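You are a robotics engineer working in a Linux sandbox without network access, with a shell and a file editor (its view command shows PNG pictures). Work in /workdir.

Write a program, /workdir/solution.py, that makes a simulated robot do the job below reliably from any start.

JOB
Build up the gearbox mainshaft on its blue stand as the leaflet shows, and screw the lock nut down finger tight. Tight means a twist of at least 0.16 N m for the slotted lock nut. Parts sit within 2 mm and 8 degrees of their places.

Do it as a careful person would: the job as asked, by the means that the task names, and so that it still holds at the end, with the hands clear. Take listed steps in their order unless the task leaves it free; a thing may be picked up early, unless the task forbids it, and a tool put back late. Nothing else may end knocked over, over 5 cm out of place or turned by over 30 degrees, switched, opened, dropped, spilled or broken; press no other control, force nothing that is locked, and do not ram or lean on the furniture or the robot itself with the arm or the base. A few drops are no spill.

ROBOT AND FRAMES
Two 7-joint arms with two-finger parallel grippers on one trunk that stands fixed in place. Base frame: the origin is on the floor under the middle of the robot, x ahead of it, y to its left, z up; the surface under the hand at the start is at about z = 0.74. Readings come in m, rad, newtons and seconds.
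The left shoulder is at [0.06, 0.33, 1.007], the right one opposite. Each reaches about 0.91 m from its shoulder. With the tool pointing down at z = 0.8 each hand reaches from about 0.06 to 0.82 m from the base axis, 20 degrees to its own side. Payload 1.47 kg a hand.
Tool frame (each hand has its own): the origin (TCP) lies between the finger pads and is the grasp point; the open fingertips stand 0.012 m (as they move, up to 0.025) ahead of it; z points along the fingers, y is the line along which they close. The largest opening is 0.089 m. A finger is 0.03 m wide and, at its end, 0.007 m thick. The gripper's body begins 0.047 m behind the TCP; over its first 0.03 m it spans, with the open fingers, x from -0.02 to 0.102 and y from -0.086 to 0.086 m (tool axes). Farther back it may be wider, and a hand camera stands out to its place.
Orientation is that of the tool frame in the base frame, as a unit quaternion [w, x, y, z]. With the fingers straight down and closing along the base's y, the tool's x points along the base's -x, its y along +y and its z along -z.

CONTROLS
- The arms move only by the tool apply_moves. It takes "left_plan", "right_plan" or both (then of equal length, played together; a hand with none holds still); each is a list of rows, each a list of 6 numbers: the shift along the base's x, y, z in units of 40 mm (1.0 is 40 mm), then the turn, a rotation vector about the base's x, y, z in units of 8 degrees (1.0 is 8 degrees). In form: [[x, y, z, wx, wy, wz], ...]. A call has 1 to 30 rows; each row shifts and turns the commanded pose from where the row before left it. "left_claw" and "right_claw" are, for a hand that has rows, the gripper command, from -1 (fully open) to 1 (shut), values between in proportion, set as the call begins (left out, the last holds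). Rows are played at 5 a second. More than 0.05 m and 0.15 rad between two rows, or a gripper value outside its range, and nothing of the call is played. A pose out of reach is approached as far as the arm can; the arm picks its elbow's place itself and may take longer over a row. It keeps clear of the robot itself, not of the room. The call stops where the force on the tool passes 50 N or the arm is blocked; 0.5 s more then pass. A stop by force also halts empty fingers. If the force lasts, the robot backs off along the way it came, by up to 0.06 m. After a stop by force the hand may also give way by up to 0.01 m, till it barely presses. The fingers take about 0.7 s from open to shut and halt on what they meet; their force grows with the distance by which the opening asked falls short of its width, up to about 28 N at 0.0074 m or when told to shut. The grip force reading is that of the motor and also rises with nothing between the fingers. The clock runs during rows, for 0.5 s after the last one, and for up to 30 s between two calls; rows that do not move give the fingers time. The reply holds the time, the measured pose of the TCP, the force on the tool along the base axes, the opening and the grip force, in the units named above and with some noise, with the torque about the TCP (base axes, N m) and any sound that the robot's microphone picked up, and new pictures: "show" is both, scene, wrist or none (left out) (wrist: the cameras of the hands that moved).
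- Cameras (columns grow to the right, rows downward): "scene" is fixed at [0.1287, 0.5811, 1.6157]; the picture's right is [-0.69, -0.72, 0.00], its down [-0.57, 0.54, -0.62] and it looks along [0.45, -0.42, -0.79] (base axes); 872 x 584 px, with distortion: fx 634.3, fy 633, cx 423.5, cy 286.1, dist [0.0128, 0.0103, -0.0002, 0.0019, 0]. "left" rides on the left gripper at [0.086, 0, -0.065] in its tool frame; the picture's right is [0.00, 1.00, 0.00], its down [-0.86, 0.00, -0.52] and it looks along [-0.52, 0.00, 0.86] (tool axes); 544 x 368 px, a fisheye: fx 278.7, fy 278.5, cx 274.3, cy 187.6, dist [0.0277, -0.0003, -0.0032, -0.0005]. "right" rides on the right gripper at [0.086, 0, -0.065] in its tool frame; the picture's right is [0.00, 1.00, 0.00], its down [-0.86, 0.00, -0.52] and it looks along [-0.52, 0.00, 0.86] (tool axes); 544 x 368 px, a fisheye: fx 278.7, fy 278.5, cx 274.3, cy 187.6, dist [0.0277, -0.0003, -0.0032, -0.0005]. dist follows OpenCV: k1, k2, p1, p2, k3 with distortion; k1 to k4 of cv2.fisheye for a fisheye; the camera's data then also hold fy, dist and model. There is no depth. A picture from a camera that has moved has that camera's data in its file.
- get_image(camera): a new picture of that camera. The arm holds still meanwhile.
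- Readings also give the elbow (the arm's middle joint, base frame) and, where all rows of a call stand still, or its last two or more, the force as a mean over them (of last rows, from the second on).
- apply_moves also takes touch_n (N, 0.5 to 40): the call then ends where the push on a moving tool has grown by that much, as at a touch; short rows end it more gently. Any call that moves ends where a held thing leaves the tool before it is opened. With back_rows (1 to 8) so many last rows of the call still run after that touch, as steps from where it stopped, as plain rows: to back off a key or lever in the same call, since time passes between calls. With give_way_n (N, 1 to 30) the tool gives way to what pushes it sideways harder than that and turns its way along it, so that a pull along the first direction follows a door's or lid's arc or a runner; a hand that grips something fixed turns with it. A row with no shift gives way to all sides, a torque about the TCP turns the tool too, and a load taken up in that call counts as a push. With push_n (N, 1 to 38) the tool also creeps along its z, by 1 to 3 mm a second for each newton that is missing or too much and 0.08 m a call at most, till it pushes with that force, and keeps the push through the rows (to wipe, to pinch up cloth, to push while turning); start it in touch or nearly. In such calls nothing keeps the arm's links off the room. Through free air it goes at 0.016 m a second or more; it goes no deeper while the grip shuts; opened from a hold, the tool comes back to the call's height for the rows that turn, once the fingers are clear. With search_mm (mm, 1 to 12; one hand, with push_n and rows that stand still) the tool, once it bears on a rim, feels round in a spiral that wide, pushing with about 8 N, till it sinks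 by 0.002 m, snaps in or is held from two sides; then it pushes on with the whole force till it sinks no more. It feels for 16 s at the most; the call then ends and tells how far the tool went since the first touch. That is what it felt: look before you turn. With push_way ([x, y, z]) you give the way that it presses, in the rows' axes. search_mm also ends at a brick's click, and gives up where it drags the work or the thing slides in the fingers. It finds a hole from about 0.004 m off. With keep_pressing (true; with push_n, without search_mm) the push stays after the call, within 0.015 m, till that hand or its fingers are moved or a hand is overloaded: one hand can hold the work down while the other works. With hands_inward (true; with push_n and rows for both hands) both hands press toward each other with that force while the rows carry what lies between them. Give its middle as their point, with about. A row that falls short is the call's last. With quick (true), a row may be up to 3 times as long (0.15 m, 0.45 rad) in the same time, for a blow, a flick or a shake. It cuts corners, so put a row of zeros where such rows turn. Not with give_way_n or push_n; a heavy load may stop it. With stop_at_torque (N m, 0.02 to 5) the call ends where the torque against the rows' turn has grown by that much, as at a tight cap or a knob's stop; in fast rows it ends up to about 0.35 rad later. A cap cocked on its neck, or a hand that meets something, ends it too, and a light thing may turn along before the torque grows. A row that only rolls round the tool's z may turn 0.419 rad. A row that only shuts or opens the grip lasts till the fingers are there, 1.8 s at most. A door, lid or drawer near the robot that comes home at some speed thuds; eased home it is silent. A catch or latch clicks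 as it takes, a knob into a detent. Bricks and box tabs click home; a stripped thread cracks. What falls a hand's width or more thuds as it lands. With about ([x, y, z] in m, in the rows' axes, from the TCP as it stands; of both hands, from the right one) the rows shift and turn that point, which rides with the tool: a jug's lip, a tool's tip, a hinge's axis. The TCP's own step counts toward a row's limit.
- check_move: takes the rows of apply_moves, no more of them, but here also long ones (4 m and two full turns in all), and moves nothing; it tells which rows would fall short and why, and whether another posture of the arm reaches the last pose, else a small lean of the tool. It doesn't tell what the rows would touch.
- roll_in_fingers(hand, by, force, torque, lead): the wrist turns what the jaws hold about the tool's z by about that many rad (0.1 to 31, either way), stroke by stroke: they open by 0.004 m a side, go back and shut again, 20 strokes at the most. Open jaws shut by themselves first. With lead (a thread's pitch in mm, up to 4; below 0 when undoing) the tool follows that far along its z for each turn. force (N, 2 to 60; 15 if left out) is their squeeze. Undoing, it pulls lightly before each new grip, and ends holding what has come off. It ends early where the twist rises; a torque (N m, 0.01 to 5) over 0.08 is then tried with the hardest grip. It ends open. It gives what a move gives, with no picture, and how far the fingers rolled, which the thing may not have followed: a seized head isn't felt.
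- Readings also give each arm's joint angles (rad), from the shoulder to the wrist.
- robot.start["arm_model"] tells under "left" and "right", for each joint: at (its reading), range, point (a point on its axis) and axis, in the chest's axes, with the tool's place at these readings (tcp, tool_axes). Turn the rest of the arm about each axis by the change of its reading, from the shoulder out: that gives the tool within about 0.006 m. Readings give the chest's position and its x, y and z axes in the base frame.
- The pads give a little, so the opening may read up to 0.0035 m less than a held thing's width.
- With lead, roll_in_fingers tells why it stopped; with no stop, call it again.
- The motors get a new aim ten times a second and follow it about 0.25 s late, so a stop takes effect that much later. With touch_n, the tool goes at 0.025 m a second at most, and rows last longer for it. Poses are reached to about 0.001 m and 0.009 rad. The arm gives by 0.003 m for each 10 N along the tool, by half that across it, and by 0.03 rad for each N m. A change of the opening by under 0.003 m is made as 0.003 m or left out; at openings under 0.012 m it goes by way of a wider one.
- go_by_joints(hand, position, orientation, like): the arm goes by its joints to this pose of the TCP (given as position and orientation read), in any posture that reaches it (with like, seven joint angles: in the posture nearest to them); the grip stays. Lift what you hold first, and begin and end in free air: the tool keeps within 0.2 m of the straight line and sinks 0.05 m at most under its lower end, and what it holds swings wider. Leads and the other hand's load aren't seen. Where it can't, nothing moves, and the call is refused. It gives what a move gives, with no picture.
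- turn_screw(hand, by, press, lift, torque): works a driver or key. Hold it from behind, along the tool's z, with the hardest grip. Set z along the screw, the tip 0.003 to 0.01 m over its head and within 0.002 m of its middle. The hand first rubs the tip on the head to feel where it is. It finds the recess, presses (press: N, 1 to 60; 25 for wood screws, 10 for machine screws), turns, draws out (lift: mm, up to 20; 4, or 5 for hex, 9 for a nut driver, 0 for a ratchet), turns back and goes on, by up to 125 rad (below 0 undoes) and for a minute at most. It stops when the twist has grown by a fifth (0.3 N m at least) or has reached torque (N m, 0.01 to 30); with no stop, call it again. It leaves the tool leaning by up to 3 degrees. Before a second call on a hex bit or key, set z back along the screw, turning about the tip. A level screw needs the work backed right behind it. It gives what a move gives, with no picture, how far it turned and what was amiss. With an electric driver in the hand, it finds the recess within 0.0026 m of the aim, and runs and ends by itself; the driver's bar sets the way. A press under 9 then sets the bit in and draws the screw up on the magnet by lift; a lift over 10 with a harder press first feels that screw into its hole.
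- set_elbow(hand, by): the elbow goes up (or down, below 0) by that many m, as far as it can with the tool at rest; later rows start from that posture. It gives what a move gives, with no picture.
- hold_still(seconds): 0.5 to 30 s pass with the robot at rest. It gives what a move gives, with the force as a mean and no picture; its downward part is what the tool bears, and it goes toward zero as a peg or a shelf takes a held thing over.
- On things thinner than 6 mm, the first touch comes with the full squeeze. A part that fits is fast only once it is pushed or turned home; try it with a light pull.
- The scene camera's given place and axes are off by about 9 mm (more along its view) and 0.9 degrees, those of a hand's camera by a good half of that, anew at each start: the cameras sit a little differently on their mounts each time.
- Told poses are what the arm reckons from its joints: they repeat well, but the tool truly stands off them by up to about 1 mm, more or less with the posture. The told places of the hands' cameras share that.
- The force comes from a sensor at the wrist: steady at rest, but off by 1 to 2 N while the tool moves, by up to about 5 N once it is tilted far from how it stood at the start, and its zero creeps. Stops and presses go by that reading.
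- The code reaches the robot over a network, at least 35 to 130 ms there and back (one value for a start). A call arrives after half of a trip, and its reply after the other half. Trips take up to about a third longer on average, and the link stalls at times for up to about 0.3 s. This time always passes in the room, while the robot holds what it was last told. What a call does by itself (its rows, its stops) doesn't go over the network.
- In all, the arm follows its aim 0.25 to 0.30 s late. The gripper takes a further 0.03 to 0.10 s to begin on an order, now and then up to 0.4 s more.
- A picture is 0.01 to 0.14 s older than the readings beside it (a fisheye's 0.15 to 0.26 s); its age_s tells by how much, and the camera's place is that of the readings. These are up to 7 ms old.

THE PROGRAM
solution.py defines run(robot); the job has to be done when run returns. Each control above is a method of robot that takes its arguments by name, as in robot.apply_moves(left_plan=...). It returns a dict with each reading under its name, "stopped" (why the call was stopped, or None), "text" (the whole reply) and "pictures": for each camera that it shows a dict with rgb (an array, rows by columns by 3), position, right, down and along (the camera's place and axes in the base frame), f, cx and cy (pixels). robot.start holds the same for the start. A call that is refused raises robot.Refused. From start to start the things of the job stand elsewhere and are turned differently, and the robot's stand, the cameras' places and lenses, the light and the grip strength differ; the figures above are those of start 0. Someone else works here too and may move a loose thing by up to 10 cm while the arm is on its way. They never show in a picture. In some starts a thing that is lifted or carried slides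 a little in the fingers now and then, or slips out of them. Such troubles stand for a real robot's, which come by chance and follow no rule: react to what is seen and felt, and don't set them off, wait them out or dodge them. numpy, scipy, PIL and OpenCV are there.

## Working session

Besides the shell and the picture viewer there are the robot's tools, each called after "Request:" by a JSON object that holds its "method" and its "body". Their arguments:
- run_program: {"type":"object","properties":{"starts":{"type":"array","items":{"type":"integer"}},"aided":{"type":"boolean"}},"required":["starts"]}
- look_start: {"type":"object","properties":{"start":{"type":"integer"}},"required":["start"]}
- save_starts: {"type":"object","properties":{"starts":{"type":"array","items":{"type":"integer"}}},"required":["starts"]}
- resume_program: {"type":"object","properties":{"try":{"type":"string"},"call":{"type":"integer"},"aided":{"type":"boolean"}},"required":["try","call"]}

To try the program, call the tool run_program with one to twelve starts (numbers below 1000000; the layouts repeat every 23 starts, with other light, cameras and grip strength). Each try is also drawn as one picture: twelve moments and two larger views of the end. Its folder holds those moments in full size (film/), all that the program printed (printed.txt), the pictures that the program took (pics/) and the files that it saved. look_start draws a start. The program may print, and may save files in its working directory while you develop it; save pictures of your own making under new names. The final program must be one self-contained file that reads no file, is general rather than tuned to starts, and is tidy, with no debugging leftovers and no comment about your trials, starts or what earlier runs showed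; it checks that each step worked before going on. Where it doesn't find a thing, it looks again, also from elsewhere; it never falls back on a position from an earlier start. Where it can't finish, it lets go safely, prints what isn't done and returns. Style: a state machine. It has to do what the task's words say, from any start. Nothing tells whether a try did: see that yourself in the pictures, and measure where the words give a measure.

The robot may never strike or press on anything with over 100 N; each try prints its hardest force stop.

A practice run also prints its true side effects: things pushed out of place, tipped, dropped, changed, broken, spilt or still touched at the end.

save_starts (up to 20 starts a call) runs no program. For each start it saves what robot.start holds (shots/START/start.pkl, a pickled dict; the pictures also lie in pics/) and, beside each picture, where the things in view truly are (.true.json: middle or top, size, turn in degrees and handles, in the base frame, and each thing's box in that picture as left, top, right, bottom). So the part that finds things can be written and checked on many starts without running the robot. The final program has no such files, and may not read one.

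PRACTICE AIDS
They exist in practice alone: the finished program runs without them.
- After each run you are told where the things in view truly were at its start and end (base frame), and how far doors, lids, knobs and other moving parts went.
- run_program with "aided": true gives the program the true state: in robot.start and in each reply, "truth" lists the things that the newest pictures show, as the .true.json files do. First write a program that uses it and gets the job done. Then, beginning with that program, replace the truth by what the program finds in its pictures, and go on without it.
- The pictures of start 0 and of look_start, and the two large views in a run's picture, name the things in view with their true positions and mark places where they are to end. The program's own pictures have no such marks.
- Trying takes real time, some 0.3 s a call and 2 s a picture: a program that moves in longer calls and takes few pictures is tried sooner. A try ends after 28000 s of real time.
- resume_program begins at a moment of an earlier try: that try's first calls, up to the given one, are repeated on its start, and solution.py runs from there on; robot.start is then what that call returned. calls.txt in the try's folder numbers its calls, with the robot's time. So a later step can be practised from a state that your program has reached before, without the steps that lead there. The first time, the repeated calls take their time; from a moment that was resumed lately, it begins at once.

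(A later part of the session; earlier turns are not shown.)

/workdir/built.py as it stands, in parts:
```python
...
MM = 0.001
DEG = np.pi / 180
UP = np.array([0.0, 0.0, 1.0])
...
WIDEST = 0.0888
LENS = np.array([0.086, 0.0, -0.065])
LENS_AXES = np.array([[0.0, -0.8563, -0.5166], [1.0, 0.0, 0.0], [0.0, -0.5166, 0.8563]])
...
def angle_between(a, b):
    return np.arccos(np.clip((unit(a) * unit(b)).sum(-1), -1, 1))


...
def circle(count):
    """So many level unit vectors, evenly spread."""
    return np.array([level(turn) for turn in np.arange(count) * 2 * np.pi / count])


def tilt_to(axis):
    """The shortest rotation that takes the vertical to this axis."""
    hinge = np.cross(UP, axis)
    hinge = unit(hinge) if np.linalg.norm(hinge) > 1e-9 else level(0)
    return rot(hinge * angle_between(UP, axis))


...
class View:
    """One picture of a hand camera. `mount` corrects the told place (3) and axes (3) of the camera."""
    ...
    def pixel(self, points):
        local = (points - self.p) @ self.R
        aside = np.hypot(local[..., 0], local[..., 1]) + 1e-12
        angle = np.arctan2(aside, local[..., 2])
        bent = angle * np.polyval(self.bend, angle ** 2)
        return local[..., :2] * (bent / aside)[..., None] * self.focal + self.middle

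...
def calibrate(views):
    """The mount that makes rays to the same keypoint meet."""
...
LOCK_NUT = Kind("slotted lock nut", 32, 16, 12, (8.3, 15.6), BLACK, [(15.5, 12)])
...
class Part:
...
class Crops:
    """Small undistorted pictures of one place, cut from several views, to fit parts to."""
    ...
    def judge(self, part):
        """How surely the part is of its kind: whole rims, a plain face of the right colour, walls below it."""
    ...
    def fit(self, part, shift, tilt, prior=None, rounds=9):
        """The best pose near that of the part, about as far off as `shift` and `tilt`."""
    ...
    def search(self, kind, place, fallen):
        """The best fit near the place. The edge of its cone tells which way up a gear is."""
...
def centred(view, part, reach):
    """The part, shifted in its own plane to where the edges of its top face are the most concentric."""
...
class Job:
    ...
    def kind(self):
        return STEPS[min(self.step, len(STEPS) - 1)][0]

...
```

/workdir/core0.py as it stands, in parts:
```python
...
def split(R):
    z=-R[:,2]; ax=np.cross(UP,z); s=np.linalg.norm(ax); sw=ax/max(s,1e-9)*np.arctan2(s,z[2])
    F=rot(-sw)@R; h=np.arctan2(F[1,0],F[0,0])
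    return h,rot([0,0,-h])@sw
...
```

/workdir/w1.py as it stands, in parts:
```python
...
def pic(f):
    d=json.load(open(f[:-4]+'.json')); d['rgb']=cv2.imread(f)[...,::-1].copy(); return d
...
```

Request:
{"method": "run_program", "body": {"starts": [335,336,338,339,340,341,342,343,344,345,346]}}

```text
start 335: the program ran to its end; ended at 1145 s after 711 calls; force stops 0; side effects: none; picture: runs/056_start335/film.png
truly, at the start (base frame, m): bronze thrust washer middle [0.564, -0.047, 0.759], turned -101.0 degrees; large needle bearing middle [0.481, 0.198, 0.753], turned 125.0 degrees; large gear middle [0.692, 0.469, 0.761], turned 123.0 degrees; brass synchro ring middle [0.663, 0.025, 0.761], turned -101.0 degrees; splined hub middle [0.417, 0.406, 0.748], turned -30.0 degrees; grooved sleeve middle [0.851, 0.492, 0.75], turned 169.0 degrees; brass synchro ring middle [0.646, -0.063, 0.761], turned -101.0 degrees; small needle bearing middle [0.713, 0.255, 0.754], turned 93.0 degrees; medium gear middle [0.536, 0.309, 0.756], turned -96.0 degrees; black spacer middle [0.385, -0.067, 0.752], turned -31.0 degrees; small gear middle [0.711, 0.603, 0.749], turned -52.0 degrees; ball bearing middle [0.501, 0.107, 0.754], turned 112.0 degrees; steel washer middle [0.432, -0.02, 0.759], turned -101.0 degrees; slotted lock nut middle [0.561, 0.542, 0.75], turned -8.0 degrees
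truly, at the end (base frame, m): large gear middle [0.641, 0.227, 0.8], turned 97.0 degrees; grooved sleeve middle [0.64, 0.227, 0.821], turned 109.0 degrees; brass synchro ring middle [0.64, 0.227, 0.832], turned -112.0 degrees; medium gear middle [0.64, 0.227, 0.841], turned -91.0 degrees; black spacer middle [0.64, 0.227, 0.86], turned 24.0 degrees; small gear middle [0.64, 0.227, 0.877], turned -118.0 degrees; ball bearing middle [0.64, 0.227, 0.892], turned 115.0 degrees; steel washer middle [0.64, 0.227, 0.899], turned -59.0 degrees; slotted lock nut middle [0.64, 0.227, 0.907], turned 173.0 degrees
bronze thrust washer: -0.1 mm from its seat
large needle bearing: -0.7 mm from its seat
large gear: -0.5 mm from its seat
brass synchro ring: -1.1 mm from its seat
splined hub: -0.5 mm from its seat
grooved sleeve: -0.8 mm from its seat
brass synchro ring: -0.9 mm from its seat
small needle bearing: -0.6 mm from its seat
medium gear: -0.2 mm from its seat
black spacer: -0.1 mm from its seat
small gear: -0.2 mm from its seat
ball bearing: -0.5 mm from its seat
steel washer: -0.5 mm from its seat
slotted lock nut: +9.6 mm from its seat
slotted lock nut: +0.7 mm from its seat
The mainshaft is built up and the lock nut is tight.

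start 336: the program ran to its end; ended at 1298 s after 855 calls; force stops 0; side effects: none; picture: runs/056_start336/film.png
truly, at the start (base frame, m): bronze thrust washer middle [0.66, -0.118, 0.759], turned -90.0 degrees; large needle bearing middle [0.361, -0.079, 0.753], turned -82.0 degrees; large gear middle [0.762, 0.099, 0.753], turned -31.0 degrees; brass synchro ring middle [0.743, -0.028, 0.761], turned -90.0 degrees; splined hub middle [0.766, 0.35, 0.756], turned -140.0 degrees; grooved sleeve middle [0.524, 0.095, 0.75], turned -178.0 degrees; brass synchro ring middle [0.743, -0.118, 0.761], turned -90.0 degrees; small needle bearing middle [0.578, -0.231, 0.752], turned -46.0 degrees; medium gear middle [0.681, 0.442, 0.757], turned 48.0 degrees; black spacer middle [0.405, 0.008, 0.747], turned -38.0 degrees; small gear middle [0.357, 0.313, 0.749], turned 12.0 degrees; ball bearing middle [0.504, 0.179, 0.746], turned 142.0 degrees; steel washer middle [0.525, -0.118, 0.759], turned -90.0 degrees; slotted lock nut middle [0.437, 0.136, 0.746], turned -74.0 degrees
truly, at the end (base frame, m): large gear middle [0.639, 0.127, 0.8], turned -47.0 degrees; grooved sleeve middle [0.64, 0.127, 0.821], turned -168.0 degrees; brass synchro ring middle [0.64, 0.128, 0.832], turned 159.0 degrees; medium gear middle [0.64, 0.127, 0.841], turned -9.0 degrees; black spacer middle [0.64, 0.127, 0.86], turned -2.0 degrees; small gear middle [0.64, 0.127, 0.877], turned 58.0 degrees; ball bearing middle [0.64, 0.127, 0.892], turned 156.0 degrees; steel washer middle [0.64, 0.127, 0.899], turned -90.0 degrees; slotted lock nut middle [0.64, 0.127, 0.907], turned -49.0 degrees
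bronze thrust washer: it is not where it was seen
bronze thrust washer: +0.1 mm from its seat
large needle bearing: -0.3 mm from its seat
large gear: -0.1 mm from its seat
brass synchro ring: -0.8 mm from its seat
splined hub: -0.1 mm from its seat
grooved sleeve: the grooved sleeve slipped out of the fingers
grooved sleeve: -0.3 mm from its seat
brass synchro ring: -0.8 mm from its seat
small needle bearing: -0.3 mm from its seat
medium gear: -0.1 mm from its seat
black spacer: +0.0 mm from its seat
small gear: +0.1 mm from its seat
ball bearing: +0.2 mm from its seat
steel washer: -0.0 mm from its seat
slotted lock nut: +9.9 mm from its seat
slotted lock nut: +0.6 mm from its seat
The mainshaft is built up and the lock nut is tight.

start 338: the program ran to its end; ended at 1175 s after 756 calls; force stops 0; side effects: none; picture: runs/056_start338/film.png
truly, at the start (base frame, m): bronze thrust washer middle [0.657, -0.089, 0.759], turned -72.0 degrees; large needle bearing middle [0.84, -0.119, 0.753], turned -108.0 degrees; large gear middle [0.8, 0.486, 0.758], turned 157.0 degrees; brass synchro ring middle [0.707, 0.023, 0.761], turned -72.0 degrees; splined hub middle [0.755, 0.302, 0.756], turned -69.0 degrees; grooved sleeve middle [0.76, 0.147, 0.75], turned -79.0 degrees; brass synchro ring middle [0.735, -0.062, 0.761], turned -72.0 degrees; small needle bearing middle [0.441, 0.146, 0.752], turned -167.0 degrees; medium gear middle [0.423, 0.28, 0.752], turned -44.0 degrees; black spacer middle [0.468, -0.039, 0.755], turned 43.0 degrees; small gear middle [0.624, 0.454, 0.757], turned -165.0 degrees; ball bearing middle [0.547, 0.163, 0.746], turned 32.0 degrees; steel washer middle [0.528, -0.131, 0.759], turned -72.0 degrees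; slotted lock nut middle [0.524, 0.264, 0.751], turned -112.0 degrees
truly, at the end (base frame, m): large gear middle [0.64, 0.177, 0.8], turned 106.0 degrees; grooved sleeve middle [0.64, 0.177, 0.821], turned 129.0 degrees; brass synchro ring middle [0.64, 0.177, 0.832], turned 171.0 degrees; medium gear middle [0.64, 0.177, 0.841], turned -21.0 degrees; black spacer middle [0.64, 0.177, 0.86], turned 86.0 degrees; small gear middle [0.64, 0.177, 0.877], turned -118.0 degrees; ball bearing middle [0.64, 0.177, 0.892], turned 16.0 degrees; steel washer middle [0.64, 0.177, 0.899], turned -32.0 degrees; slotted lock nut middle [0.64, 0.177, 0.907], turned -124.0 degrees
bronze thrust washer: -0.0 mm from its seat
large needle bearing: -0.4 mm from its seat
large gear: -0.5 mm from its seat
brass synchro ring: -0.4 mm from its seat
splined hub: -0.2 mm from its seat
grooved sleeve: -0.6 mm from its seat
brass synchro ring: -0.5 mm from its seat
small needle bearing: -0.5 mm from its seat
medium gear: +0.1 mm from its seat
black spacer: +0.0 mm from its seat
small gear: +0.2 mm from its seat
ball bearing: +0.4 mm from its seat
steel washer: +0.3 mm from its seat
slotted lock nut: +9.6 mm from its seat
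slotted lock nut: +1.1 mm from its seat
The mainshaft is built up and the lock nut is tight.

start 339: the program ran to its end; ended at 1203 s after 744 calls; force stops 0; side effects: none; picture: runs/056_start339/film.png
truly, at the start (base frame, m): bronze thrust washer middle [0.66, -0.068, 0.759], turned -90.0 degrees; large needle bearing middle [0.508, 0.149, 0.753], turned 169.0 degrees; large gear middle [0.621, 0.564, 0.753], turned -18.0 degrees; brass synchro ring middle [0.743, 0.022, 0.761], turned -90.0 degrees; splined hub middle [0.427, 0.356, 0.748], turned -155.0 degrees; grooved sleeve middle [0.532, 0.374, 0.758], turned 43.0 degrees; brass synchro ring middle [0.743, -0.068, 0.761], turned -90.0 degrees; small needle bearing middle [0.567, 0.113, 0.752], turned -165.0 degrees; medium gear middle [0.756, 0.168, 0.752], turned 144.0 degrees; black spacer middle [0.713, -0.161, 0.747], turned -35.0 degrees; small gear middle [0.425, 0.159, 0.749], turned -66.0 degrees; ball bearing middle [0.653, 0.078, 0.752], turned 99.0 degrees; steel washer middle [0.525, -0.068, 0.759], turned -90.0 degrees; slotted lock nut middle [0.545, 0.235, 0.746], turned -17.0 degrees
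truly, at the end (base frame, m): large gear middle [0.64, 0.177, 0.8], turned -89.0 degrees; grooved sleeve middle [0.64, 0.177, 0.821], turned 32.0 degrees; brass synchro ring middle [0.64, 0.177, 0.832], turned 135.0 degrees; medium gear middle [0.64, 0.177, 0.841], turned 139.0 degrees; black spacer middle [0.64, 0.177, 0.86], turned -143.0 degrees; small gear middle [0.64, 0.177, 0.877], turned 1.0 degrees; ball bearing middle [0.64, 0.177, 0.892], turned 16.0 degrees; steel washer middle [0.64, 0.177, 0.899], turned -43.0 degrees; slotted lock nut middle [0.64, 0.177, 0.907], turned -6.0 degrees; parts board middle [0.635, 0.377, 0.751], turned -90.0 degrees
bronze thrust washer: -0.2 mm from its seat
large needle bearing: -0.7 mm from its seat
large gear: -0.5 mm from its seat
brass synchro ring: -0.5 mm from its seat
splined hub: -0.3 mm from its seat
grooved sleeve: -0.4 mm from its seat
brass synchro ring: -0.9 mm from its seat
small needle bearing: -0.5 mm from its seat
medium gear: -0.2 mm from its seat
black spacer: -0.3 mm from its seat
small gear: -0.2 mm from its seat
ball bearing: +0.1 mm from its seat
steel washer: -0.2 mm from its seat
slotted lock nut: +9.7 mm from its seat
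slotted lock nut: +0.6 mm from its seat
The mainshaft is built up and the lock nut is tight.

start 340: the program ran to its end; ended at 1136 s after 727 calls; force stops 0; side effects: none; picture: runs/056_start340/film.png
truly, at the start (base frame, m): bronze thrust washer middle [0.67, -0.004, 0.759], turned -89.0 degrees; large needle bearing middle [0.375, 0.02, 0.753], turned -27.0 degrees; large gear middle [0.728, 0.515, 0.761], turned 84.0 degrees; brass synchro ring middle [0.751, 0.088, 0.761], turned -89.0 degrees; splined hub middle [0.565, 0.628, 0.748], turned 162.0 degrees; grooved sleeve middle [0.654, 0.303, 0.759], turned 77.0 degrees; brass synchro ring middle [0.753, -0.002, 0.761], turned -89.0 degrees; small needle bearing middle [0.766, 0.203, 0.752], turned -100.0 degrees; medium gear middle [0.44, 0.218, 0.752], turned 161.0 degrees; black spacer middle [0.711, -0.065, 0.752], turned -85.0 degrees; small gear middle [0.641, 0.424, 0.757], turned 42.0 degrees; ball bearing middle [0.435, 0.119, 0.746], turned -10.0 degrees; steel washer middle [0.535, -0.007, 0.759], turned -89.0 degrees; slotted lock nut middle [0.555, 0.532, 0.752], turned 120.0 degrees
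truly, at the end (base frame, m): large gear middle [0.64, 0.227, 0.8], turned 46.0 degrees; grooved sleeve middle [0.64, 0.227, 0.821], turned 71.0 degrees; brass synchro ring middle [0.64, 0.228, 0.832], turned 133.0 degrees; medium gear middle [0.64, 0.228, 0.841], turned 174.0 degrees; black spacer middle [0.64, 0.227, 0.86], turned -95.0 degrees; small gear middle [0.64, 0.227, 0.877], turned 62.0 degrees; ball bearing middle [0.64, 0.227, 0.892], turned 68.0 degrees; steel washer middle [0.64, 0.228, 0.899], turned -42.0 degrees; slotted lock nut middle [0.64, 0.227, 0.907], turned -111.0 degrees; parts board middle [0.635, 0.427, 0.751], turned -90.0 degrees
bronze thrust washer: +0.0 mm from its seat
large needle bearing: -0.5 mm from its seat
large gear: -0.1 mm from its seat
brass synchro ring: -0.3 mm from its seat
splined hub: +0.2 mm from its seat
grooved sleeve: -0.4 mm from its seat
brass synchro ring: -0.7 mm from its seat
small needle bearing: +0.2 mm from its seat
medium gear: -0.2 mm from its seat
black spacer: +0.1 mm from its seat
small gear: +0.2 mm from its seat
ball bearing: +0.4 mm from its seat
steel washer: +0.1 mm from its seat
slotted lock nut: +9.9 mm from its seat
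slotted lock nut: +1.0 mm from its seat
The mainshaft is built up and the lock nut is tight.

start 341: the program ran to its end; ended at 1146 s after 725 calls; force stops 0; side effects: none; picture: runs/056_start341/film.png
truly, at the start (base frame, m): bronze thrust washer middle [0.685, -0.026, 0.759], turned -89.0 degrees; large needle bearing middle [0.455, 0.091, 0.753], turned 56.0 degrees; large gear middle [0.671, 0.606, 0.753], turned 122.0 degrees; brass synchro ring middle [0.767, 0.065, 0.761], turned -89.0 degrees; splined hub middle [0.392, 0.304, 0.748], turned 95.0 degrees; grooved sleeve middle [0.499, 0.186, 0.75], turned 99.0 degrees; brass synchro ring middle [0.768, -0.025, 0.761], turned -89.0 degrees; small needle bearing middle [0.719, 0.167, 0.752], turned 57.0 degrees; medium gear middle [0.749, 0.263, 0.752], turned 128.0 degrees; black spacer middle [0.553, -0.135, 0.747], turned -150.0 degrees; small gear middle [0.614, 0.456, 0.757], turned -152.0 degrees; ball bearing middle [0.461, -0.09, 0.746], turned 61.0 degrees; steel washer middle [0.55, -0.027, 0.759], turned -89.0 degrees; slotted lock nut middle [0.702, 0.523, 0.754], turned -118.0 degrees; yellow hose middle [0.558, -0.293, 0.743]
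truly, at the end (base frame, m): large gear middle [0.64, 0.227, 0.8], turned 49.0 degrees; grooved sleeve middle [0.64, 0.227, 0.821], turned 108.0 degrees; brass synchro ring middle [0.639, 0.228, 0.832], turned -132.0 degrees; medium gear middle [0.639, 0.227, 0.841], turned 114.0 degrees; black spacer middle [0.64, 0.227, 0.86], turned -126.0 degrees; small gear middle [0.64, 0.227, 0.877], turned -118.0 degrees; ball bearing middle [0.64, 0.227, 0.892], turned 89.0 degrees; steel washer middle [0.64, 0.227, 0.899], turned -48.0 degrees; slotted lock nut middle [0.64, 0.227, 0.907], turned -157.0 degrees; parts board middle [0.635, 0.427, 0.751], turned -90.0 degrees
bronze thrust washer: -0.2 mm from its seat
large needle bearing: -0.6 mm from its seat
large gear: -0.3 mm from its seat
brass synchro ring: -0.7 mm from its seat
splined hub: -0.4 mm from its seat
grooved sleeve: -0.6 mm from its seat
brass synchro ring: -1.0 mm from its seat
small needle bearing: -0.6 mm from its seat
medium gear: -0.2 mm from its seat
black spacer: -0.2 mm from its seat
small gear: -0.1 mm from its seat
ball bearing: -0.1 mm from its seat
steel washer: -0.1 mm from its seat
slotted lock nut: +9.7 mm from its seat
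slotted lock nut: +0.5 mm from its seat
The mainshaft is built up and the lock nut is tight.

start 342: the program ran to its end; ended at 1243 s after 780 calls; force stops 0; side effects: none; picture: runs/056_start342/film.png
truly, at the start (base frame, m): bronze thrust washer middle [0.673, 0.023, 0.759], turned -85.0 degrees; large needle bearing middle [0.426, 0.31, 0.753], turned -172.0 degrees; large gear middle [0.617, 0.584, 0.761], turned -29.0 degrees; brass synchro ring middle [0.749, 0.12, 0.761], turned -85.0 degrees; splined hub middle [0.669, 0.406, 0.754], turned -74.0 degrees; grooved sleeve middle [0.749, 0.455, 0.758], turned 21.0 degrees; brass synchro ring middle [0.756, 0.03, 0.761], turned -85.0 degrees; small needle bearing middle [0.768, 0.219, 0.752], turned -124.0 degrees; medium gear middle [0.489, 0.395, 0.757], turned 9.0 degrees; black spacer middle [0.518, 0.111, 0.755], turned 3.0 degrees; small gear middle [0.706, 0.569, 0.757], turned 69.0 degrees; ball bearing middle [0.548, 0.237, 0.746], turned -142.0 degrees; steel washer middle [0.539, 0.013, 0.759], turned -85.0 degrees; slotted lock nut middle [0.483, 0.296, 0.746], turned 80.0 degrees
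truly, at the end (base frame, m): large gear middle [0.64, 0.277, 0.8], turned -109.0 degrees; grooved sleeve middle [0.64, 0.277, 0.821], turned -8.0 degrees; brass synchro ring middle [0.64, 0.277, 0.832], turned -136.0 degrees; medium gear middle [0.64, 0.276, 0.841], turned 24.0 degrees; black spacer middle [0.64, 0.277, 0.86], turned -1.0 degrees; small gear middle [0.64, 0.277, 0.877], turned 58.0 degrees; ball bearing middle [0.64, 0.277, 0.892], turned -160.0 degrees; steel washer middle [0.64, 0.277, 0.899], turned -45.0 degrees; slotted lock nut middle [0.64, 0.277, 0.907], turned 85.0 degrees
bronze thrust washer: -0.3 mm from its seat
large needle bearing: -0.5 mm from its seat
large gear: -0.3 mm from its seat
brass synchro ring: -0.4 mm from its seat
splined hub: -0.1 mm from its seat
grooved sleeve: -0.5 mm from its seat
brass synchro ring: the brass synchro ring slipped out of the fingers
brass synchro ring: -0.8 mm from its seat
small needle bearing: -0.4 mm from its seat
medium gear: -0.2 mm from its seat
black spacer: -0.3 mm from its seat
small gear: +0.1 mm from its seat
ball bearing: +0.2 mm from its seat
steel washer: +0.1 mm from its seat
slotted lock nut: +9.7 mm from its seat
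slotted lock nut: +0.8 mm from its seat
The mainshaft is built up and the lock nut is tight.

start 343: the program ran to its end; ended at 1235 s after 799 calls; force stops 0; side effects: none; picture: runs/056_start343/film.png
truly, at the start (base frame, m): bronze thrust washer middle [0.664, -0.208, 0.759], turned -94.0 degrees; large needle bearing middle [0.437, 0.055, 0.753], turned -126.0 degrees; large gear middle [0.599, 0.273, 0.761], turned -125.0 degrees; brass synchro ring middle [0.752, -0.123, 0.761], turned -94.0 degrees; splined hub middle [0.521, 0.383, 0.756], turned 18.0 degrees; grooved sleeve middle [0.705, 0.06, 0.756], turned 169.0 degrees; brass synchro ring middle [0.747, -0.213, 0.761], turned -94.0 degrees; small needle bearing middle [0.443, -0.056, 0.752], turned -4.0 degrees; medium gear middle [0.538, 0.123, 0.752], turned 124.0 degrees; black spacer middle [0.573, -0.148, 0.755], turned 146.0 degrees; small gear middle [0.496, 0.285, 0.757], turned -2.0 degrees; ball bearing middle [0.584, 0.003, 0.746], turned -49.0 degrees; steel washer middle [0.529, -0.199, 0.759], turned -94.0 degrees; slotted lock nut middle [0.679, 0.377, 0.746], turned 114.0 degrees
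truly, at the end (base frame, m): large gear middle [0.64, 0.077, 0.8], turned -130.0 degrees; grooved sleeve middle [0.64, 0.077, 0.821], turned 171.0 degrees; brass synchro ring middle [0.64, 0.077, 0.832], turned -122.0 degrees; medium gear middle [0.64, 0.077, 0.841], turned 158.0 degrees; black spacer middle [0.64, 0.077, 0.86], turned 147.0 degrees; small gear middle [0.64, 0.077, 0.877], turned 62.0 degrees; ball bearing middle [0.64, 0.077, 0.892], turned -155.0 degrees; steel washer middle [0.64, 0.077, 0.899], turned -52.0 degrees; slotted lock nut middle [0.64, 0.077, 0.907], turned 51.0 degrees; parts board middle [0.503, 0.292, 0.751], turned -104.0 degrees
bronze thrust washer: +0.0 mm from its seat
large needle bearing: -0.4 mm from its seat
large gear: -0.2 mm from its seat
brass synchro ring: -0.8 mm from its seat
splined hub: -0.1 mm from its seat
grooved sleeve: -0.5 mm from its seat
brass synchro ring: -0.4 mm from its seat
small needle bearing: -0.3 mm from its seat
medium gear: -0.3 mm from its seat
black spacer: -0.1 mm from its seat
small gear: +0.3 mm from its seat
ball bearing: +0.1 mm from its seat
steel washer: -0.2 mm from its seat
slotted lock nut: the slotted lock nut slipped out of the fingers
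slotted lock nut: +9.8 mm from its seat
slotted lock nut: +1.0 mm from its seat
The mainshaft is built up and the lock nut is tight.

start 344: the program ran to its end; ended at 1207 s after 745 calls; force stops 0; side effects: none; picture: runs/056_start344/film.png
truly, at the start (base frame, m): bronze thrust washer middle [0.653, -0.113, 0.759], turned -96.0 degrees; large needle bearing middle [0.378, 0.147, 0.753], turned 134.0 degrees; large gear middle [0.581, 0.523, 0.753], turned -141.0 degrees; brass synchro ring middle [0.746, -0.033, 0.761], turned -96.0 degrees; splined hub middle [0.558, 0.173, 0.748], turned 24.0 degrees; grooved sleeve middle [0.551, 0.288, 0.758], turned 18.0 degrees; brass synchro ring middle [0.736, -0.122, 0.761], turned -96.0 degrees; small needle bearing middle [0.739, 0.09, 0.752], turned -92.0 degrees; medium gear middle [0.732, 0.177, 0.752], turned 171.0 degrees; black spacer middle [0.445, 0.156, 0.747], turned 121.0 degrees; small gear middle [0.751, 0.349, 0.757], turned 159.0 degrees; ball bearing middle [0.403, 0.0, 0.746], turned 174.0 degrees; steel washer middle [0.519, -0.099, 0.759], turned -96.0 degrees; slotted lock nut middle [0.697, 0.509, 0.746], turned -147.0 degrees
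truly, at the end (base frame, m): large gear middle [0.64, 0.177, 0.8], turned 159.0 degrees; grooved sleeve middle [0.64, 0.177, 0.821], turned 29.0 degrees; brass synchro ring middle [0.64, 0.177, 0.832], turned -115.0 degrees; medium gear middle [0.64, 0.177, 0.841], turned 156.0 degrees; black spacer middle [0.64, 0.177, 0.86], turned 142.0 degrees; small gear middle [0.64, 0.177, 0.877], turned -179.0 degrees; ball bearing middle [0.64, 0.177, 0.892], turned -119.0 degrees; steel washer middle [0.64, 0.177, 0.899], turned -63.0 degrees; slotted lock nut middle [0.64, 0.177, 0.907], turned 153.0 degrees; parts board middle [0.635, 0.377, 0.751], turned -90.0 degrees
bronze thrust washer: -0.1 mm from its seat
large needle bearing: -0.6 mm from its seat
large gear: -0.3 mm from its seat
brass synchro ring: -0.8 mm from its seat
splined hub: -0.1 mm from its seat
grooved sleeve: -0.6 mm from its seat
brass synchro ring: -0.9 mm from its seat
small needle bearing: -0.6 mm from its seat
medium gear: -0.2 mm from its seat
black spacer: +0.1 mm from its seat
small gear: -0.0 mm from its seat
ball bearing: -0.1 mm from its seat
steel washer: -0.2 mm from its seat
slotted lock nut: +9.6 mm from its seat
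slotted lock nut: +0.9 mm from its seat
The mainshaft is built up and the lock nut is tight.

start 345: the program ran to its end; ended at 1210 s after 793 calls; force stops 0; side effects: none; picture: runs/056_start345/film.png
truly, at the start (base frame, m): bronze thrust washer middle [0.569, -0.072, 0.759], turned -88.0 degrees; large needle bearing middle [0.499, -0.073, 0.761], turned 48.0 degrees; large gear middle [0.42, 0.412, 0.753], turned 16.0 degrees; brass synchro ring middle [0.649, 0.021, 0.761], turned -88.0 degrees; splined hub middle [0.68, 0.441, 0.756], turned 151.0 degrees; grooved sleeve middle [0.558, 0.226, 0.75], turned 153.0 degrees; brass synchro ring middle [0.652, -0.069, 0.761], turned -88.0 degrees; small needle bearing middle [0.474, 0.151, 0.752], turned 167.0 degrees; medium gear middle [0.822, 0.471, 0.752], turned 168.0 degrees; black spacer middle [0.565, 0.118, 0.747], turned 68.0 degrees; small gear middle [0.354, 0.231, 0.749], turned 14.0 degrees; ball bearing middle [0.734, 0.143, 0.746], turned -108.0 degrees; steel washer middle [0.434, -0.078, 0.759], turned -88.0 degrees; slotted lock nut middle [0.712, 0.26, 0.746], turned 101.0 degrees
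truly, at the end (base frame, m): large gear middle [0.64, 0.177, 0.8], turned 9.0 degrees; grooved sleeve middle [0.64, 0.177, 0.821], turned 108.0 degrees; brass synchro ring middle [0.64, 0.177, 0.832], turned -123.0 degrees; medium gear middle [0.64, 0.177, 0.841], turned 103.0 degrees; black spacer middle [0.64, 0.177, 0.86], turned -77.0 degrees; small gear middle [0.64, 0.177, 0.877], turned 62.0 degrees; ball bearing middle [0.64, 0.177, 0.892], turned 115.0 degrees; steel washer middle [0.64, 0.177, 0.899], turned -46.0 degrees; slotted lock nut middle [0.64, 0.177, 0.907], turned 91.0 degrees; parts board middle [0.635, 0.377, 0.751], turned -90.0 degrees
bronze thrust washer: -0.6 mm from its seat
large needle bearing: -0.4 mm from its seat
large gear: -0.4 mm from its seat
brass synchro ring: -0.4 mm from its seat
splined hub: -0.3 mm from its seat
grooved sleeve: -0.9 mm from its seat
brass synchro ring: -1.1 mm from its seat
small needle bearing: it has moved
small needle bearing: -0.8 mm from its seat
medium gear: -0.3 mm from its seat
black spacer: -0.1 mm from its seat
small gear: -0.1 mm from its seat
ball bearing: +0.0 mm from its seat
steel washer: -0.1 mm from its seat
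slotted lock nut: +9.8 mm from its seat
slotted lock nut: +0.4 mm from its seat
The mainshaft is built up and the lock nut is tight.

start 346: the program ran to its end; ended at 1590 s after 1219 calls; force stops 0; side effects: ms nut is still touched; picture: runs/056_start346/film.png
truly, at the start (base frame, m): bronze thrust washer middle [0.609, -0.153, 0.759], turned -99.0 degrees; large needle bearing middle [0.582, 0.005, 0.757], turned 49.0 degrees; large gear middle [0.56, 0.412, 0.761], turned -24.0 degrees; brass synchro ring middle [0.706, -0.078, 0.761], turned -99.0 degrees; splined hub middle [0.526, 0.162, 0.748], turned -155.0 degrees; grooved sleeve middle [0.466, 0.313, 0.758], turned 26.0 degrees; brass synchro ring middle [0.691, -0.167, 0.761], turned -99.0 degrees; small needle bearing middle [0.752, 0.109, 0.752], turned -143.0 degrees; medium gear middle [0.588, 0.282, 0.76], turned 49.0 degrees; black spacer middle [0.711, 0.048, 0.747], turned -92.0 degrees; small gear middle [0.859, 0.371, 0.749], turned -23.0 degrees; ball bearing middle [0.545, 0.074, 0.746], turned -122.0 degrees; steel washer middle [0.476, -0.131, 0.759], turned -99.0 degrees; slotted lock nut middle [0.624, 0.193, 0.751], turned 17.0 degrees; parts board middle [0.592, -0.105, 0.751], turned -99.0 degrees
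truly, at the end (base frame, m): large gear middle [0.64, 0.127, 0.8], turned -9.0 degrees; grooved sleeve middle [0.64, 0.127, 0.821], turned 11.0 degrees; brass synchro ring middle [0.64, 0.127, 0.832], turned -115.0 degrees; medium gear middle [0.64, 0.127, 0.841], turned 46.0 degrees; black spacer middle [0.64, 0.127, 0.86], turned 110.0 degrees; small gear middle [0.64, 0.127, 0.877], turned -62.0 degrees; ball bearing middle [0.64, 0.127, 0.892], turned -144.0 degrees; steel washer middle [0.64, 0.128, 0.899], turned -47.0 degrees; slotted lock nut middle [0.175, -0.344, 0.745], turned -180.0 degrees; parts board middle [0.611, 0.345, 0.751], turned -84.0 degrees
bronze thrust washer: -0.2 mm from its seat
large needle bearing: -0.3 mm from its seat
large gear: -0.0 mm from its seat
brass synchro ring: -0.0 mm from its seat
splined hub: -0.2 mm from its seat
grooved sleeve: -0.6 mm from its seat
brass synchro ring: -0.7 mm from its seat
small needle bearing: -0.2 mm from its seat
medium gear: +0.1 mm from its seat
black spacer: +0.1 mm from its seat
small gear: +0.2 mm from its seat
ball bearing: +0.0 mm from its seat
steel washer: +0.2 mm from its seat
slotted lock nut: +13.3 mm from its seat
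slotted lock nut: the fingers did not close on it
slotted lock nut: it is not on the shaft
slotted lock nut: it is not where it was seen
slotted lock nut: it is not where it was seen
slotted lock nut: it is not on the shaft
slotted lock nut: it is not where it was seen
slotted lock nut: the fingers did not close on it
slotted lock nut: it is not where it was seen
Not done: slotted lock nut
```

```bash
cd /workdir && python3 - <<'E'
L=[l.split() for l in open('runs/056_start346/calls.txt')]
t=0;out=[];n=0
for l in L:
    d=float(l[1])-t;t=float(l[1]); n+=l[3]=='get_image'
    out.append(f"{l[0]}a{d:.1f}" if l[3][0]=='a' else f'P{n}' if l[3]=='get_image' else '' if l[3][0]=='h' else f'{l[0]}>' if l[3][0]=='g' else l[0]+l[3])
print(' '.join(o for o in out[600:900] if o))
E
ls runs/056_start346/pics | wc -l; ls runs/056_start346/pics | grep png | sed -n '60,80p' | tr '\n' ' '; cat mont.py
```

```text
601a1.0 602a0.8 603> 604> 605a1.0 606a1.0 607a0.8 608a1.7 609a1.1 610a1.8 611a2.5 612a1.8 613a1.9 614a1.8 615a1.8 616a1.5 617a0.8 618> 619> 620> 621> 622a0.8 623a0.8 624a0.8 625a2.9 626a1.1 627a1.0 628a1.4 629> 630> P64 633> P65 636a1.5 637> P66 640a1.1 641> 642a1.0 643a1.8 644a1.2 645a2.0 646> 647> 648> 649> 650a1.2 P67 653a0.9 654a0.8 655a0.8 656a1.7 657a1.0 658a1.0 659a1.6 660a1.2 661a1.9 662a1.0 663a1.2 664a1.0 665a1.2 666> P68 669> P69 672a1.5 673> 674> 675> P70 678a1.3 679> 680a1.0 681a1.9 682a1.0 683a1.9 684> 685> 686> 687> 688> 689a1.2 P71 692a0.9 693a0.8 694a1.7 695a1.1 696a1.8 697a1.4 698a1.2 699a1.0 700a1.0 701a1.5 702a1.0 703a1.5 704a1.2 705a0.8 706a1.0 707a1.0 708a0.8 709a0.8 710a1.2 711a1.4 712a1.0 713a1.0 714> 715a0.8 716a1.2 717a1.0 718a2.0 719a1.0 720a1.4 721> 722> 723> 724> 725> 726> 727> P72 730> P73 733> P74 736> 737> P75 740> 741> P76 744> 745> P77 748> 749>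 P78 752> 753> P79 756> P80 759> 760> 761> 762> P81 765> P82 768> P83 771> P84 774> 775> P85 778a6.0 779> 780> 781> P86 784> 785> 786> 787> P87 790a0.9 791a0.8 792> 793> 794> 795> 796> P88 799> P89 802> P90 805> 806> P91 809> 810> P92 813> 814> P93 817> 818> P94 821> 822> P95 825> P96 828> 829> 830> 831> P97 834> P98 837> P99 840> P100 843> 844> P101 847a8.2 848a1.0 849> 850a0.8 851a1.2 852a1.4 853a2.0 854a1.0 855a1.4 856> 857> 858> 859> 860> 861> 862> P102 865> P103 868> P104 871> 872> P105 875> 876> P106 879> 880> P107 883> 884> P108 887> 888> P109 891> P110 894> 895> 896> P111 899>
366
1172_left.png 1176_left.png 1179_left.png 1184_left.png 1187_left.png 1190_left.png 1194_left.png 1198_left.png 1203_left.png 1208_left.png 1213_left.png 1228_left.png 1231_left.png 1234_left.png 1238_left.png 123_left.png 1242_left.png 1246_left.png 1250_left.png 1254_left.png 1257_left.png import sys,cv2,numpy as np
def mont(ims,cols,out,scale=1):
    ims=[cv2.resize(i,None,fx=scale,fy=scale,interpolation=cv2.INTER_CUBIC if scale>1 else cv2.INTER_AREA) if scale!=1 else i for i in ims]
    h=max(i.shape[0] for i in ims); w=max(i.shape[1] for i in ims)
    ims=[np.pad(i,((0,h-i.shape[0]),(0,w-i.shape[1]),(0,0))) for i in ims]
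    while len(ims)%cols: ims.append(np.zeros_like(ims[0]))
    cv2.imwrite(out,np.vstack([np.hstack(ims[i:i+cols]) for i in range(0,len(ims),cols)]),[1,93])
if __name__=='__main__':
    ims=[]
    for f in sys.argv[3:]:
        i=cv2.imread(f)
        if 'scene' not in f and 'film' not in f: i=np.ascontiguousarray(i[::-1,::-1])
        cv2.putText(i,f.split('/')[-1][:-4],(30,20),0,.5,(0,0,255),1); ims.append(i)
    mont(ims,int(sys.argv[1]),'v/m.jpg',float(sys.argv[2]))
```

View /workdir/runs/056_start346/film.png

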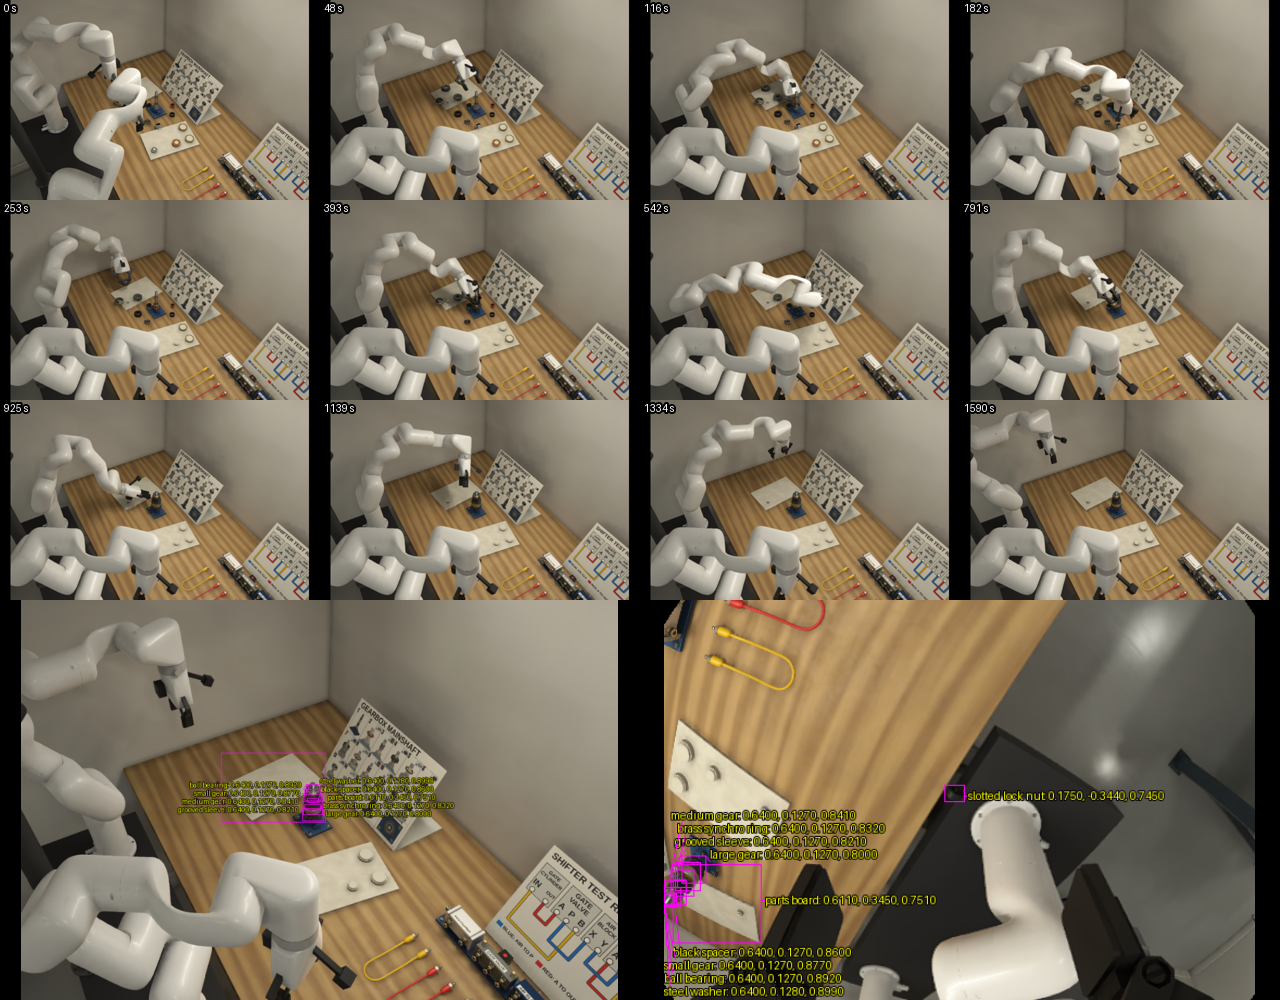

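```bash
cd /workdir && cat > solution.py <<'E'
def run(robot):
    s = robot.start
    print(s["stopped"], s["t"], s["left_position"], s["left_orientation"], s["left_contact_force"], s["left_width"])
    robot.hold_still(seconds=0.5)
    r = robot.get_image(camera="left")
    print([t for t in r["truth"] if "nut" in t["name"]])
E
python3 - <<'E'
import glob,re,subprocess
fs=sorted(glob.glob('runs/056_start346/pics/*left.png'),key=lambda f:int(re.search(r'(\d+)_left',f).group(1)))
print(fs[68:72]); subprocess.run(['python3','mont.py','2','1.3',*fs[68:72]])
E
```

```text
['runs/056_start346/pics/719_left.png', 'runs/056_start346/pics/722_left.png', 'runs/056_start346/pics/728_left.png', 'runs/056_start346/pics/743_left.png']
```

Request:
{"method": "resume_program", "body": {"try": "056_start346", "call": 693, "aided": true}}

```text
start 346: the program ran to its end; ended at 936 s after 2 calls; force stops 0; side effects: ms nut is still touched; picture: runs/057_start346/film.png
truly, at the start (base frame, m): bronze thrust washer middle [0.609, -0.153, 0.759], turned -99.0 degrees; large needle bearing middle [0.582, 0.005, 0.757], turned 49.0 degrees; large gear middle [0.56, 0.412, 0.761], turned -24.0 degrees; brass synchro ring middle [0.706, -0.078, 0.761], turned -99.0 degrees; splined hub middle [0.526, 0.162, 0.748], turned -155.0 degrees; grooved sleeve middle [0.466, 0.313, 0.758], turned 26.0 degrees; brass synchro ring middle [0.691, -0.167, 0.761], turned -99.0 degrees; small needle bearing middle [0.752, 0.109, 0.752], turned -143.0 degrees; medium gear middle [0.588, 0.282, 0.76], turned 49.0 degrees; black spacer middle [0.711, 0.048, 0.747], turned -92.0 degrees; small gear middle [0.859, 0.371, 0.749], turned -23.0 degrees; ball bearing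 middle [0.545, 0.074, 0.746], turned -122.0 degrees; steel washer middle [0.476, -0.131, 0.759], turned -99.0 degrees; slotted lock nut middle [0.624, 0.193, 0.751], turned 17.0 degrees; parts board middle [0.592, -0.105, 0.751], turned -99.0 degrees
truly, at the end (base frame, m): large gear middle [0.64, 0.127, 0.8], turned -9.0 degrees; grooved sleeve middle [0.64, 0.127, 0.821], turned 11.0 degrees; brass synchro ring middle [0.64, 0.127, 0.832], turned -115.0 degrees; medium gear middle [0.64, 0.127, 0.841], turned 46.0 degrees; black spacer middle [0.64, 0.127, 0.86], turned 110.0 degrees; small gear middle [0.64, 0.127, 0.877], turned -62.0 degrees; ball bearing middle [0.64, 0.127, 0.892], turned -144.0 degrees; steel washer middle [0.64, 0.128, 0.899], turned -47.0 degrees; slotted lock nut middle [0.638, 0.12, 0.936], turned -68.0 degrees; leaflet middle [0.887, 0.109, 0.873], turned -89.0 degrees; parts board middle [0.611, 0.345, 0.751], turned -84.0 degrees; parts board middle [0.592, -0.105, 0.751], turned -99.0 degrees
None 935.4 [0.6393, 0.1305, 0.9608] [-0.371, -0.561, 0.672, -0.31] [-0.3, 0.1, -0.7] 0.0318
[{'name': 'slotted lock nut', 'centre': [0.638, 0.12, 0.936], 'size': [0.032, 0.032, 0.012], 'yaw': -68.0, 'tilt': 3, 'foot_top_z': [0.929, 0.943]}]
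```

View /workdir/v/m.jpg

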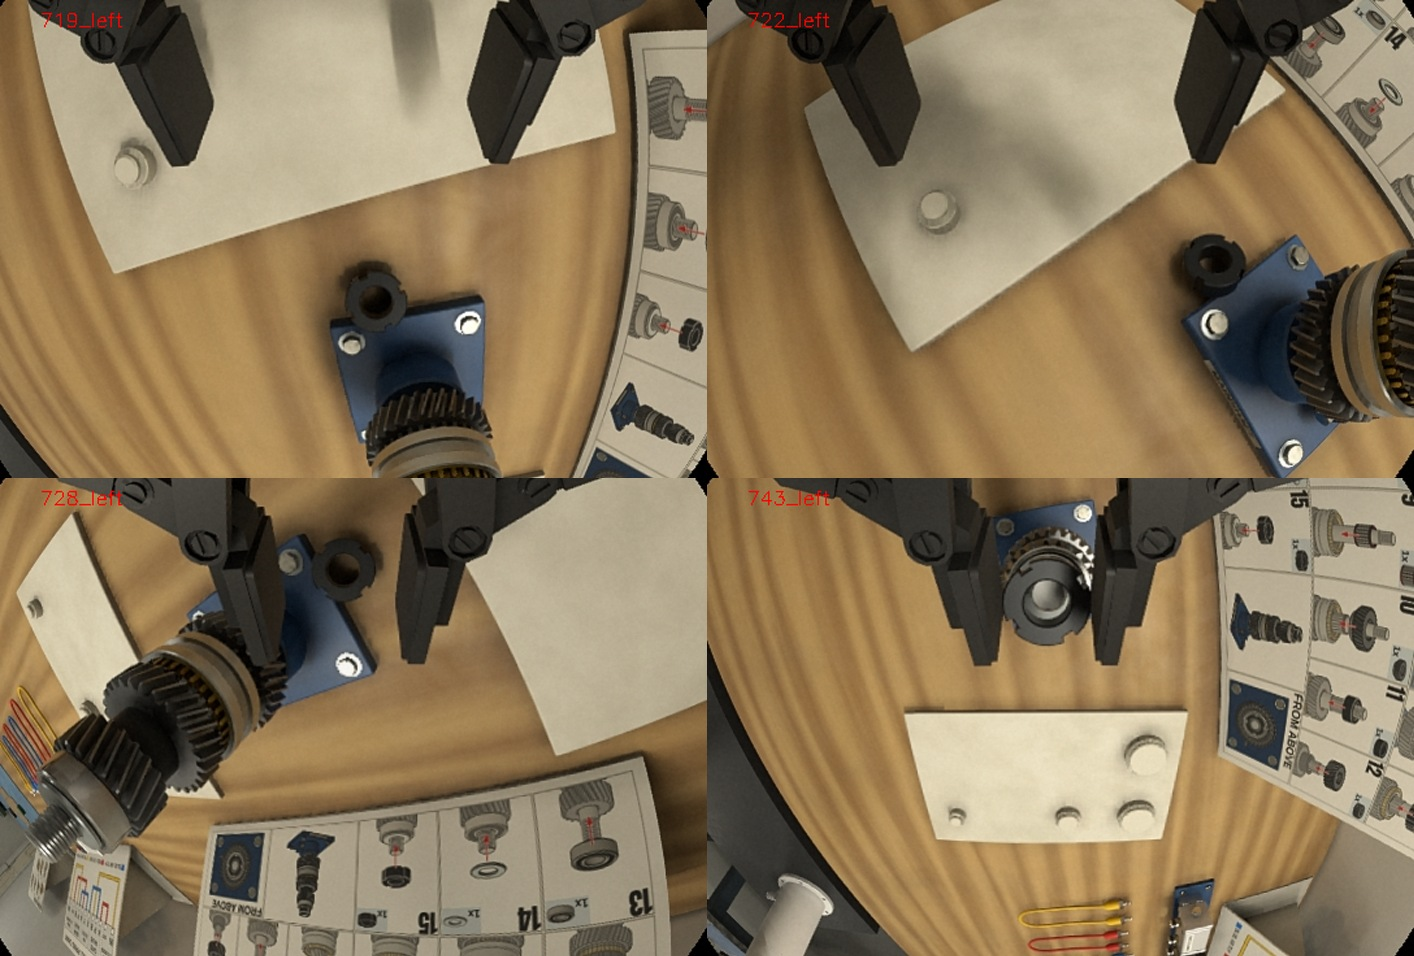

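```bash
cd /workdir && cp built_047.py solution.py && cat w1.py | head -20; cat runs/056_start346/pics/743_left.json; cat > w7.py <<'E'
import glob,re,json,numpy as np,cv2
from built import *
from w1 import pic
np.set_printoptions(precision=4,suppress=True,linewidth=170)
run='056_start346'
fs=sorted(glob.glob(f'runs/{run}/pics/*left.png'),key=lambda f:int(re.search(r'(\d+)_left',f).group(1)))
vs=[View(pic(f),np.zeros(6),WIDEST) for f in fs[1:15]]; m=calibrate(vs); print(m)
v=View(pic(f'runs/{run}/pics/743_left.png'),m,0.0318)
R=v.told_R@LENS_AXES.T; p=v.told_p-R@LENS; print('tcp',p,'lean',angle_between(R[:,2],-UP)/DEG)
before=Part(LOCK_NUT,np.array([0.640,0.127,0.9165+0.018]),UP); pads=R[:,1]
def between_pads(kind, middles, axes): return -(((middles - before.middle) @ pads) / 0.008) ** 2
crops=Crops([v],before.middle)
im=v.rgb[...,::-1].copy(); Z=4; im=cv2.resize(im,None,fx=Z,fy=Z,interpolation=cv2.INTER_CUBIC); im=np.uint8(255*(im/255)**.6)
def draw(part,c):
    for r in part.kind.rims:
        pts=part.middle+part.axis*part.kind.height/2+r*circle(40)@tilt_to(part.axis).T
        for q in v.pixel(pts): cv2.circle(im,tuple(np.int32((q+.5)*Z)),2,c,-1)
draw(before,(255,0,0))
for shift,c in ((0.001,(0,255,0)),(0.004,(0,0,255))):
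    f=crops.fit(before,(shift,shift,1e-5),1e-4,between_pads); g=centred(v,f,MM); print(shift,(f.middle-before.middle)*1e3,f.score,crops.judge(f),(g.middle-before.middle)*1e3); draw(g,c)
c=np.int32(v.pixel(before.middle)*Z); cv2.imwrite('v/m.jpg',im[c[1]-300:c[1]+300,c[0]-350:c[0]+350][::-1,::-1])
E
python3 w7.py
```

```text
from built import *
import glob,json,sys,pickle,re
np.set_printoptions(precision=3,suppress=True,linewidth=170)
def pic(f):
    d=json.load(open(f[:-4]+'.json')); d['rgb']=cv2.imread(f)[...,::-1].copy(); return d
def bench(run):
    fs=sorted(glob.glob(f'runs/{run}/pics/*left.png'),key=lambda f:int(re.search(r'(\d+)_left',f).group(1)))[1:15]
    vs=[View(pic(f),np.zeros(6),WIDEST) for f in fs]; m=calibrate(vs)
    for v in vs: v.remount(m)
    return Bench(vs),vs
if __name__=='__main__':
    ims=[]
    for run in sys.argv[1:]:
        B,vs=bench(run); pickle.dump(B,open(f'cache/bench_{run}.pkl','wb'))
        wall=[]
        for x in (0.25,0.3,0.4,0.5,0.6,0.7,0.8):
            ys=np.arange(0.45,0.95,0.002); d=look_up(B.tall,np.stack([ys*0+x,ys],1)); wall.append(ys[np.argmax(d<0)] if (d<0).any() else np.nan)
        print(run,'plate',np.array(B.plate.middle),'wall y',np.array(wall),flush=True)
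        im=np.clip(128+np.nan_to_num(B.backdrop[...,[1,0,0]],posinf=0)*[150,120,120],0,255).astype(np.uint8)
        im[abs(B.tall)<0.0025]=(0,0,255); ims.append(im[::-1,::-1])
{"position": [0.6425, 0.1469, 1.0684], "right": [-0.9854, 0.1703, -0.0007], "down": [0.1525, 0.8807, -0.4486], "along": [-0.0757, -0.4422, -0.8938], "f": 278.7, "cx": 274.3, "cy": 187.6, "fy": 278.5, "dist": [0.0277, -0.0003, -0.0032, -0.0005], "model": "fisheye", "age_s": 0.21}[-0.0033  0.0025 -0.0016  0.0094  0.0004  0.0007]
tcp [0.641  0.1379 0.961 ] lean 57.755222250092274
0.001 [ 0.0488 -0.4347 -0.0095] 0.1624947444122202 -0.18615559856049324 [-1.0011  0.4698 -0.0095]
0.004 [1.5347 6.5558 0.0295] 0.19645440837759742 -0.11741831792981801 [1.1818 7.964  0.0297]
```

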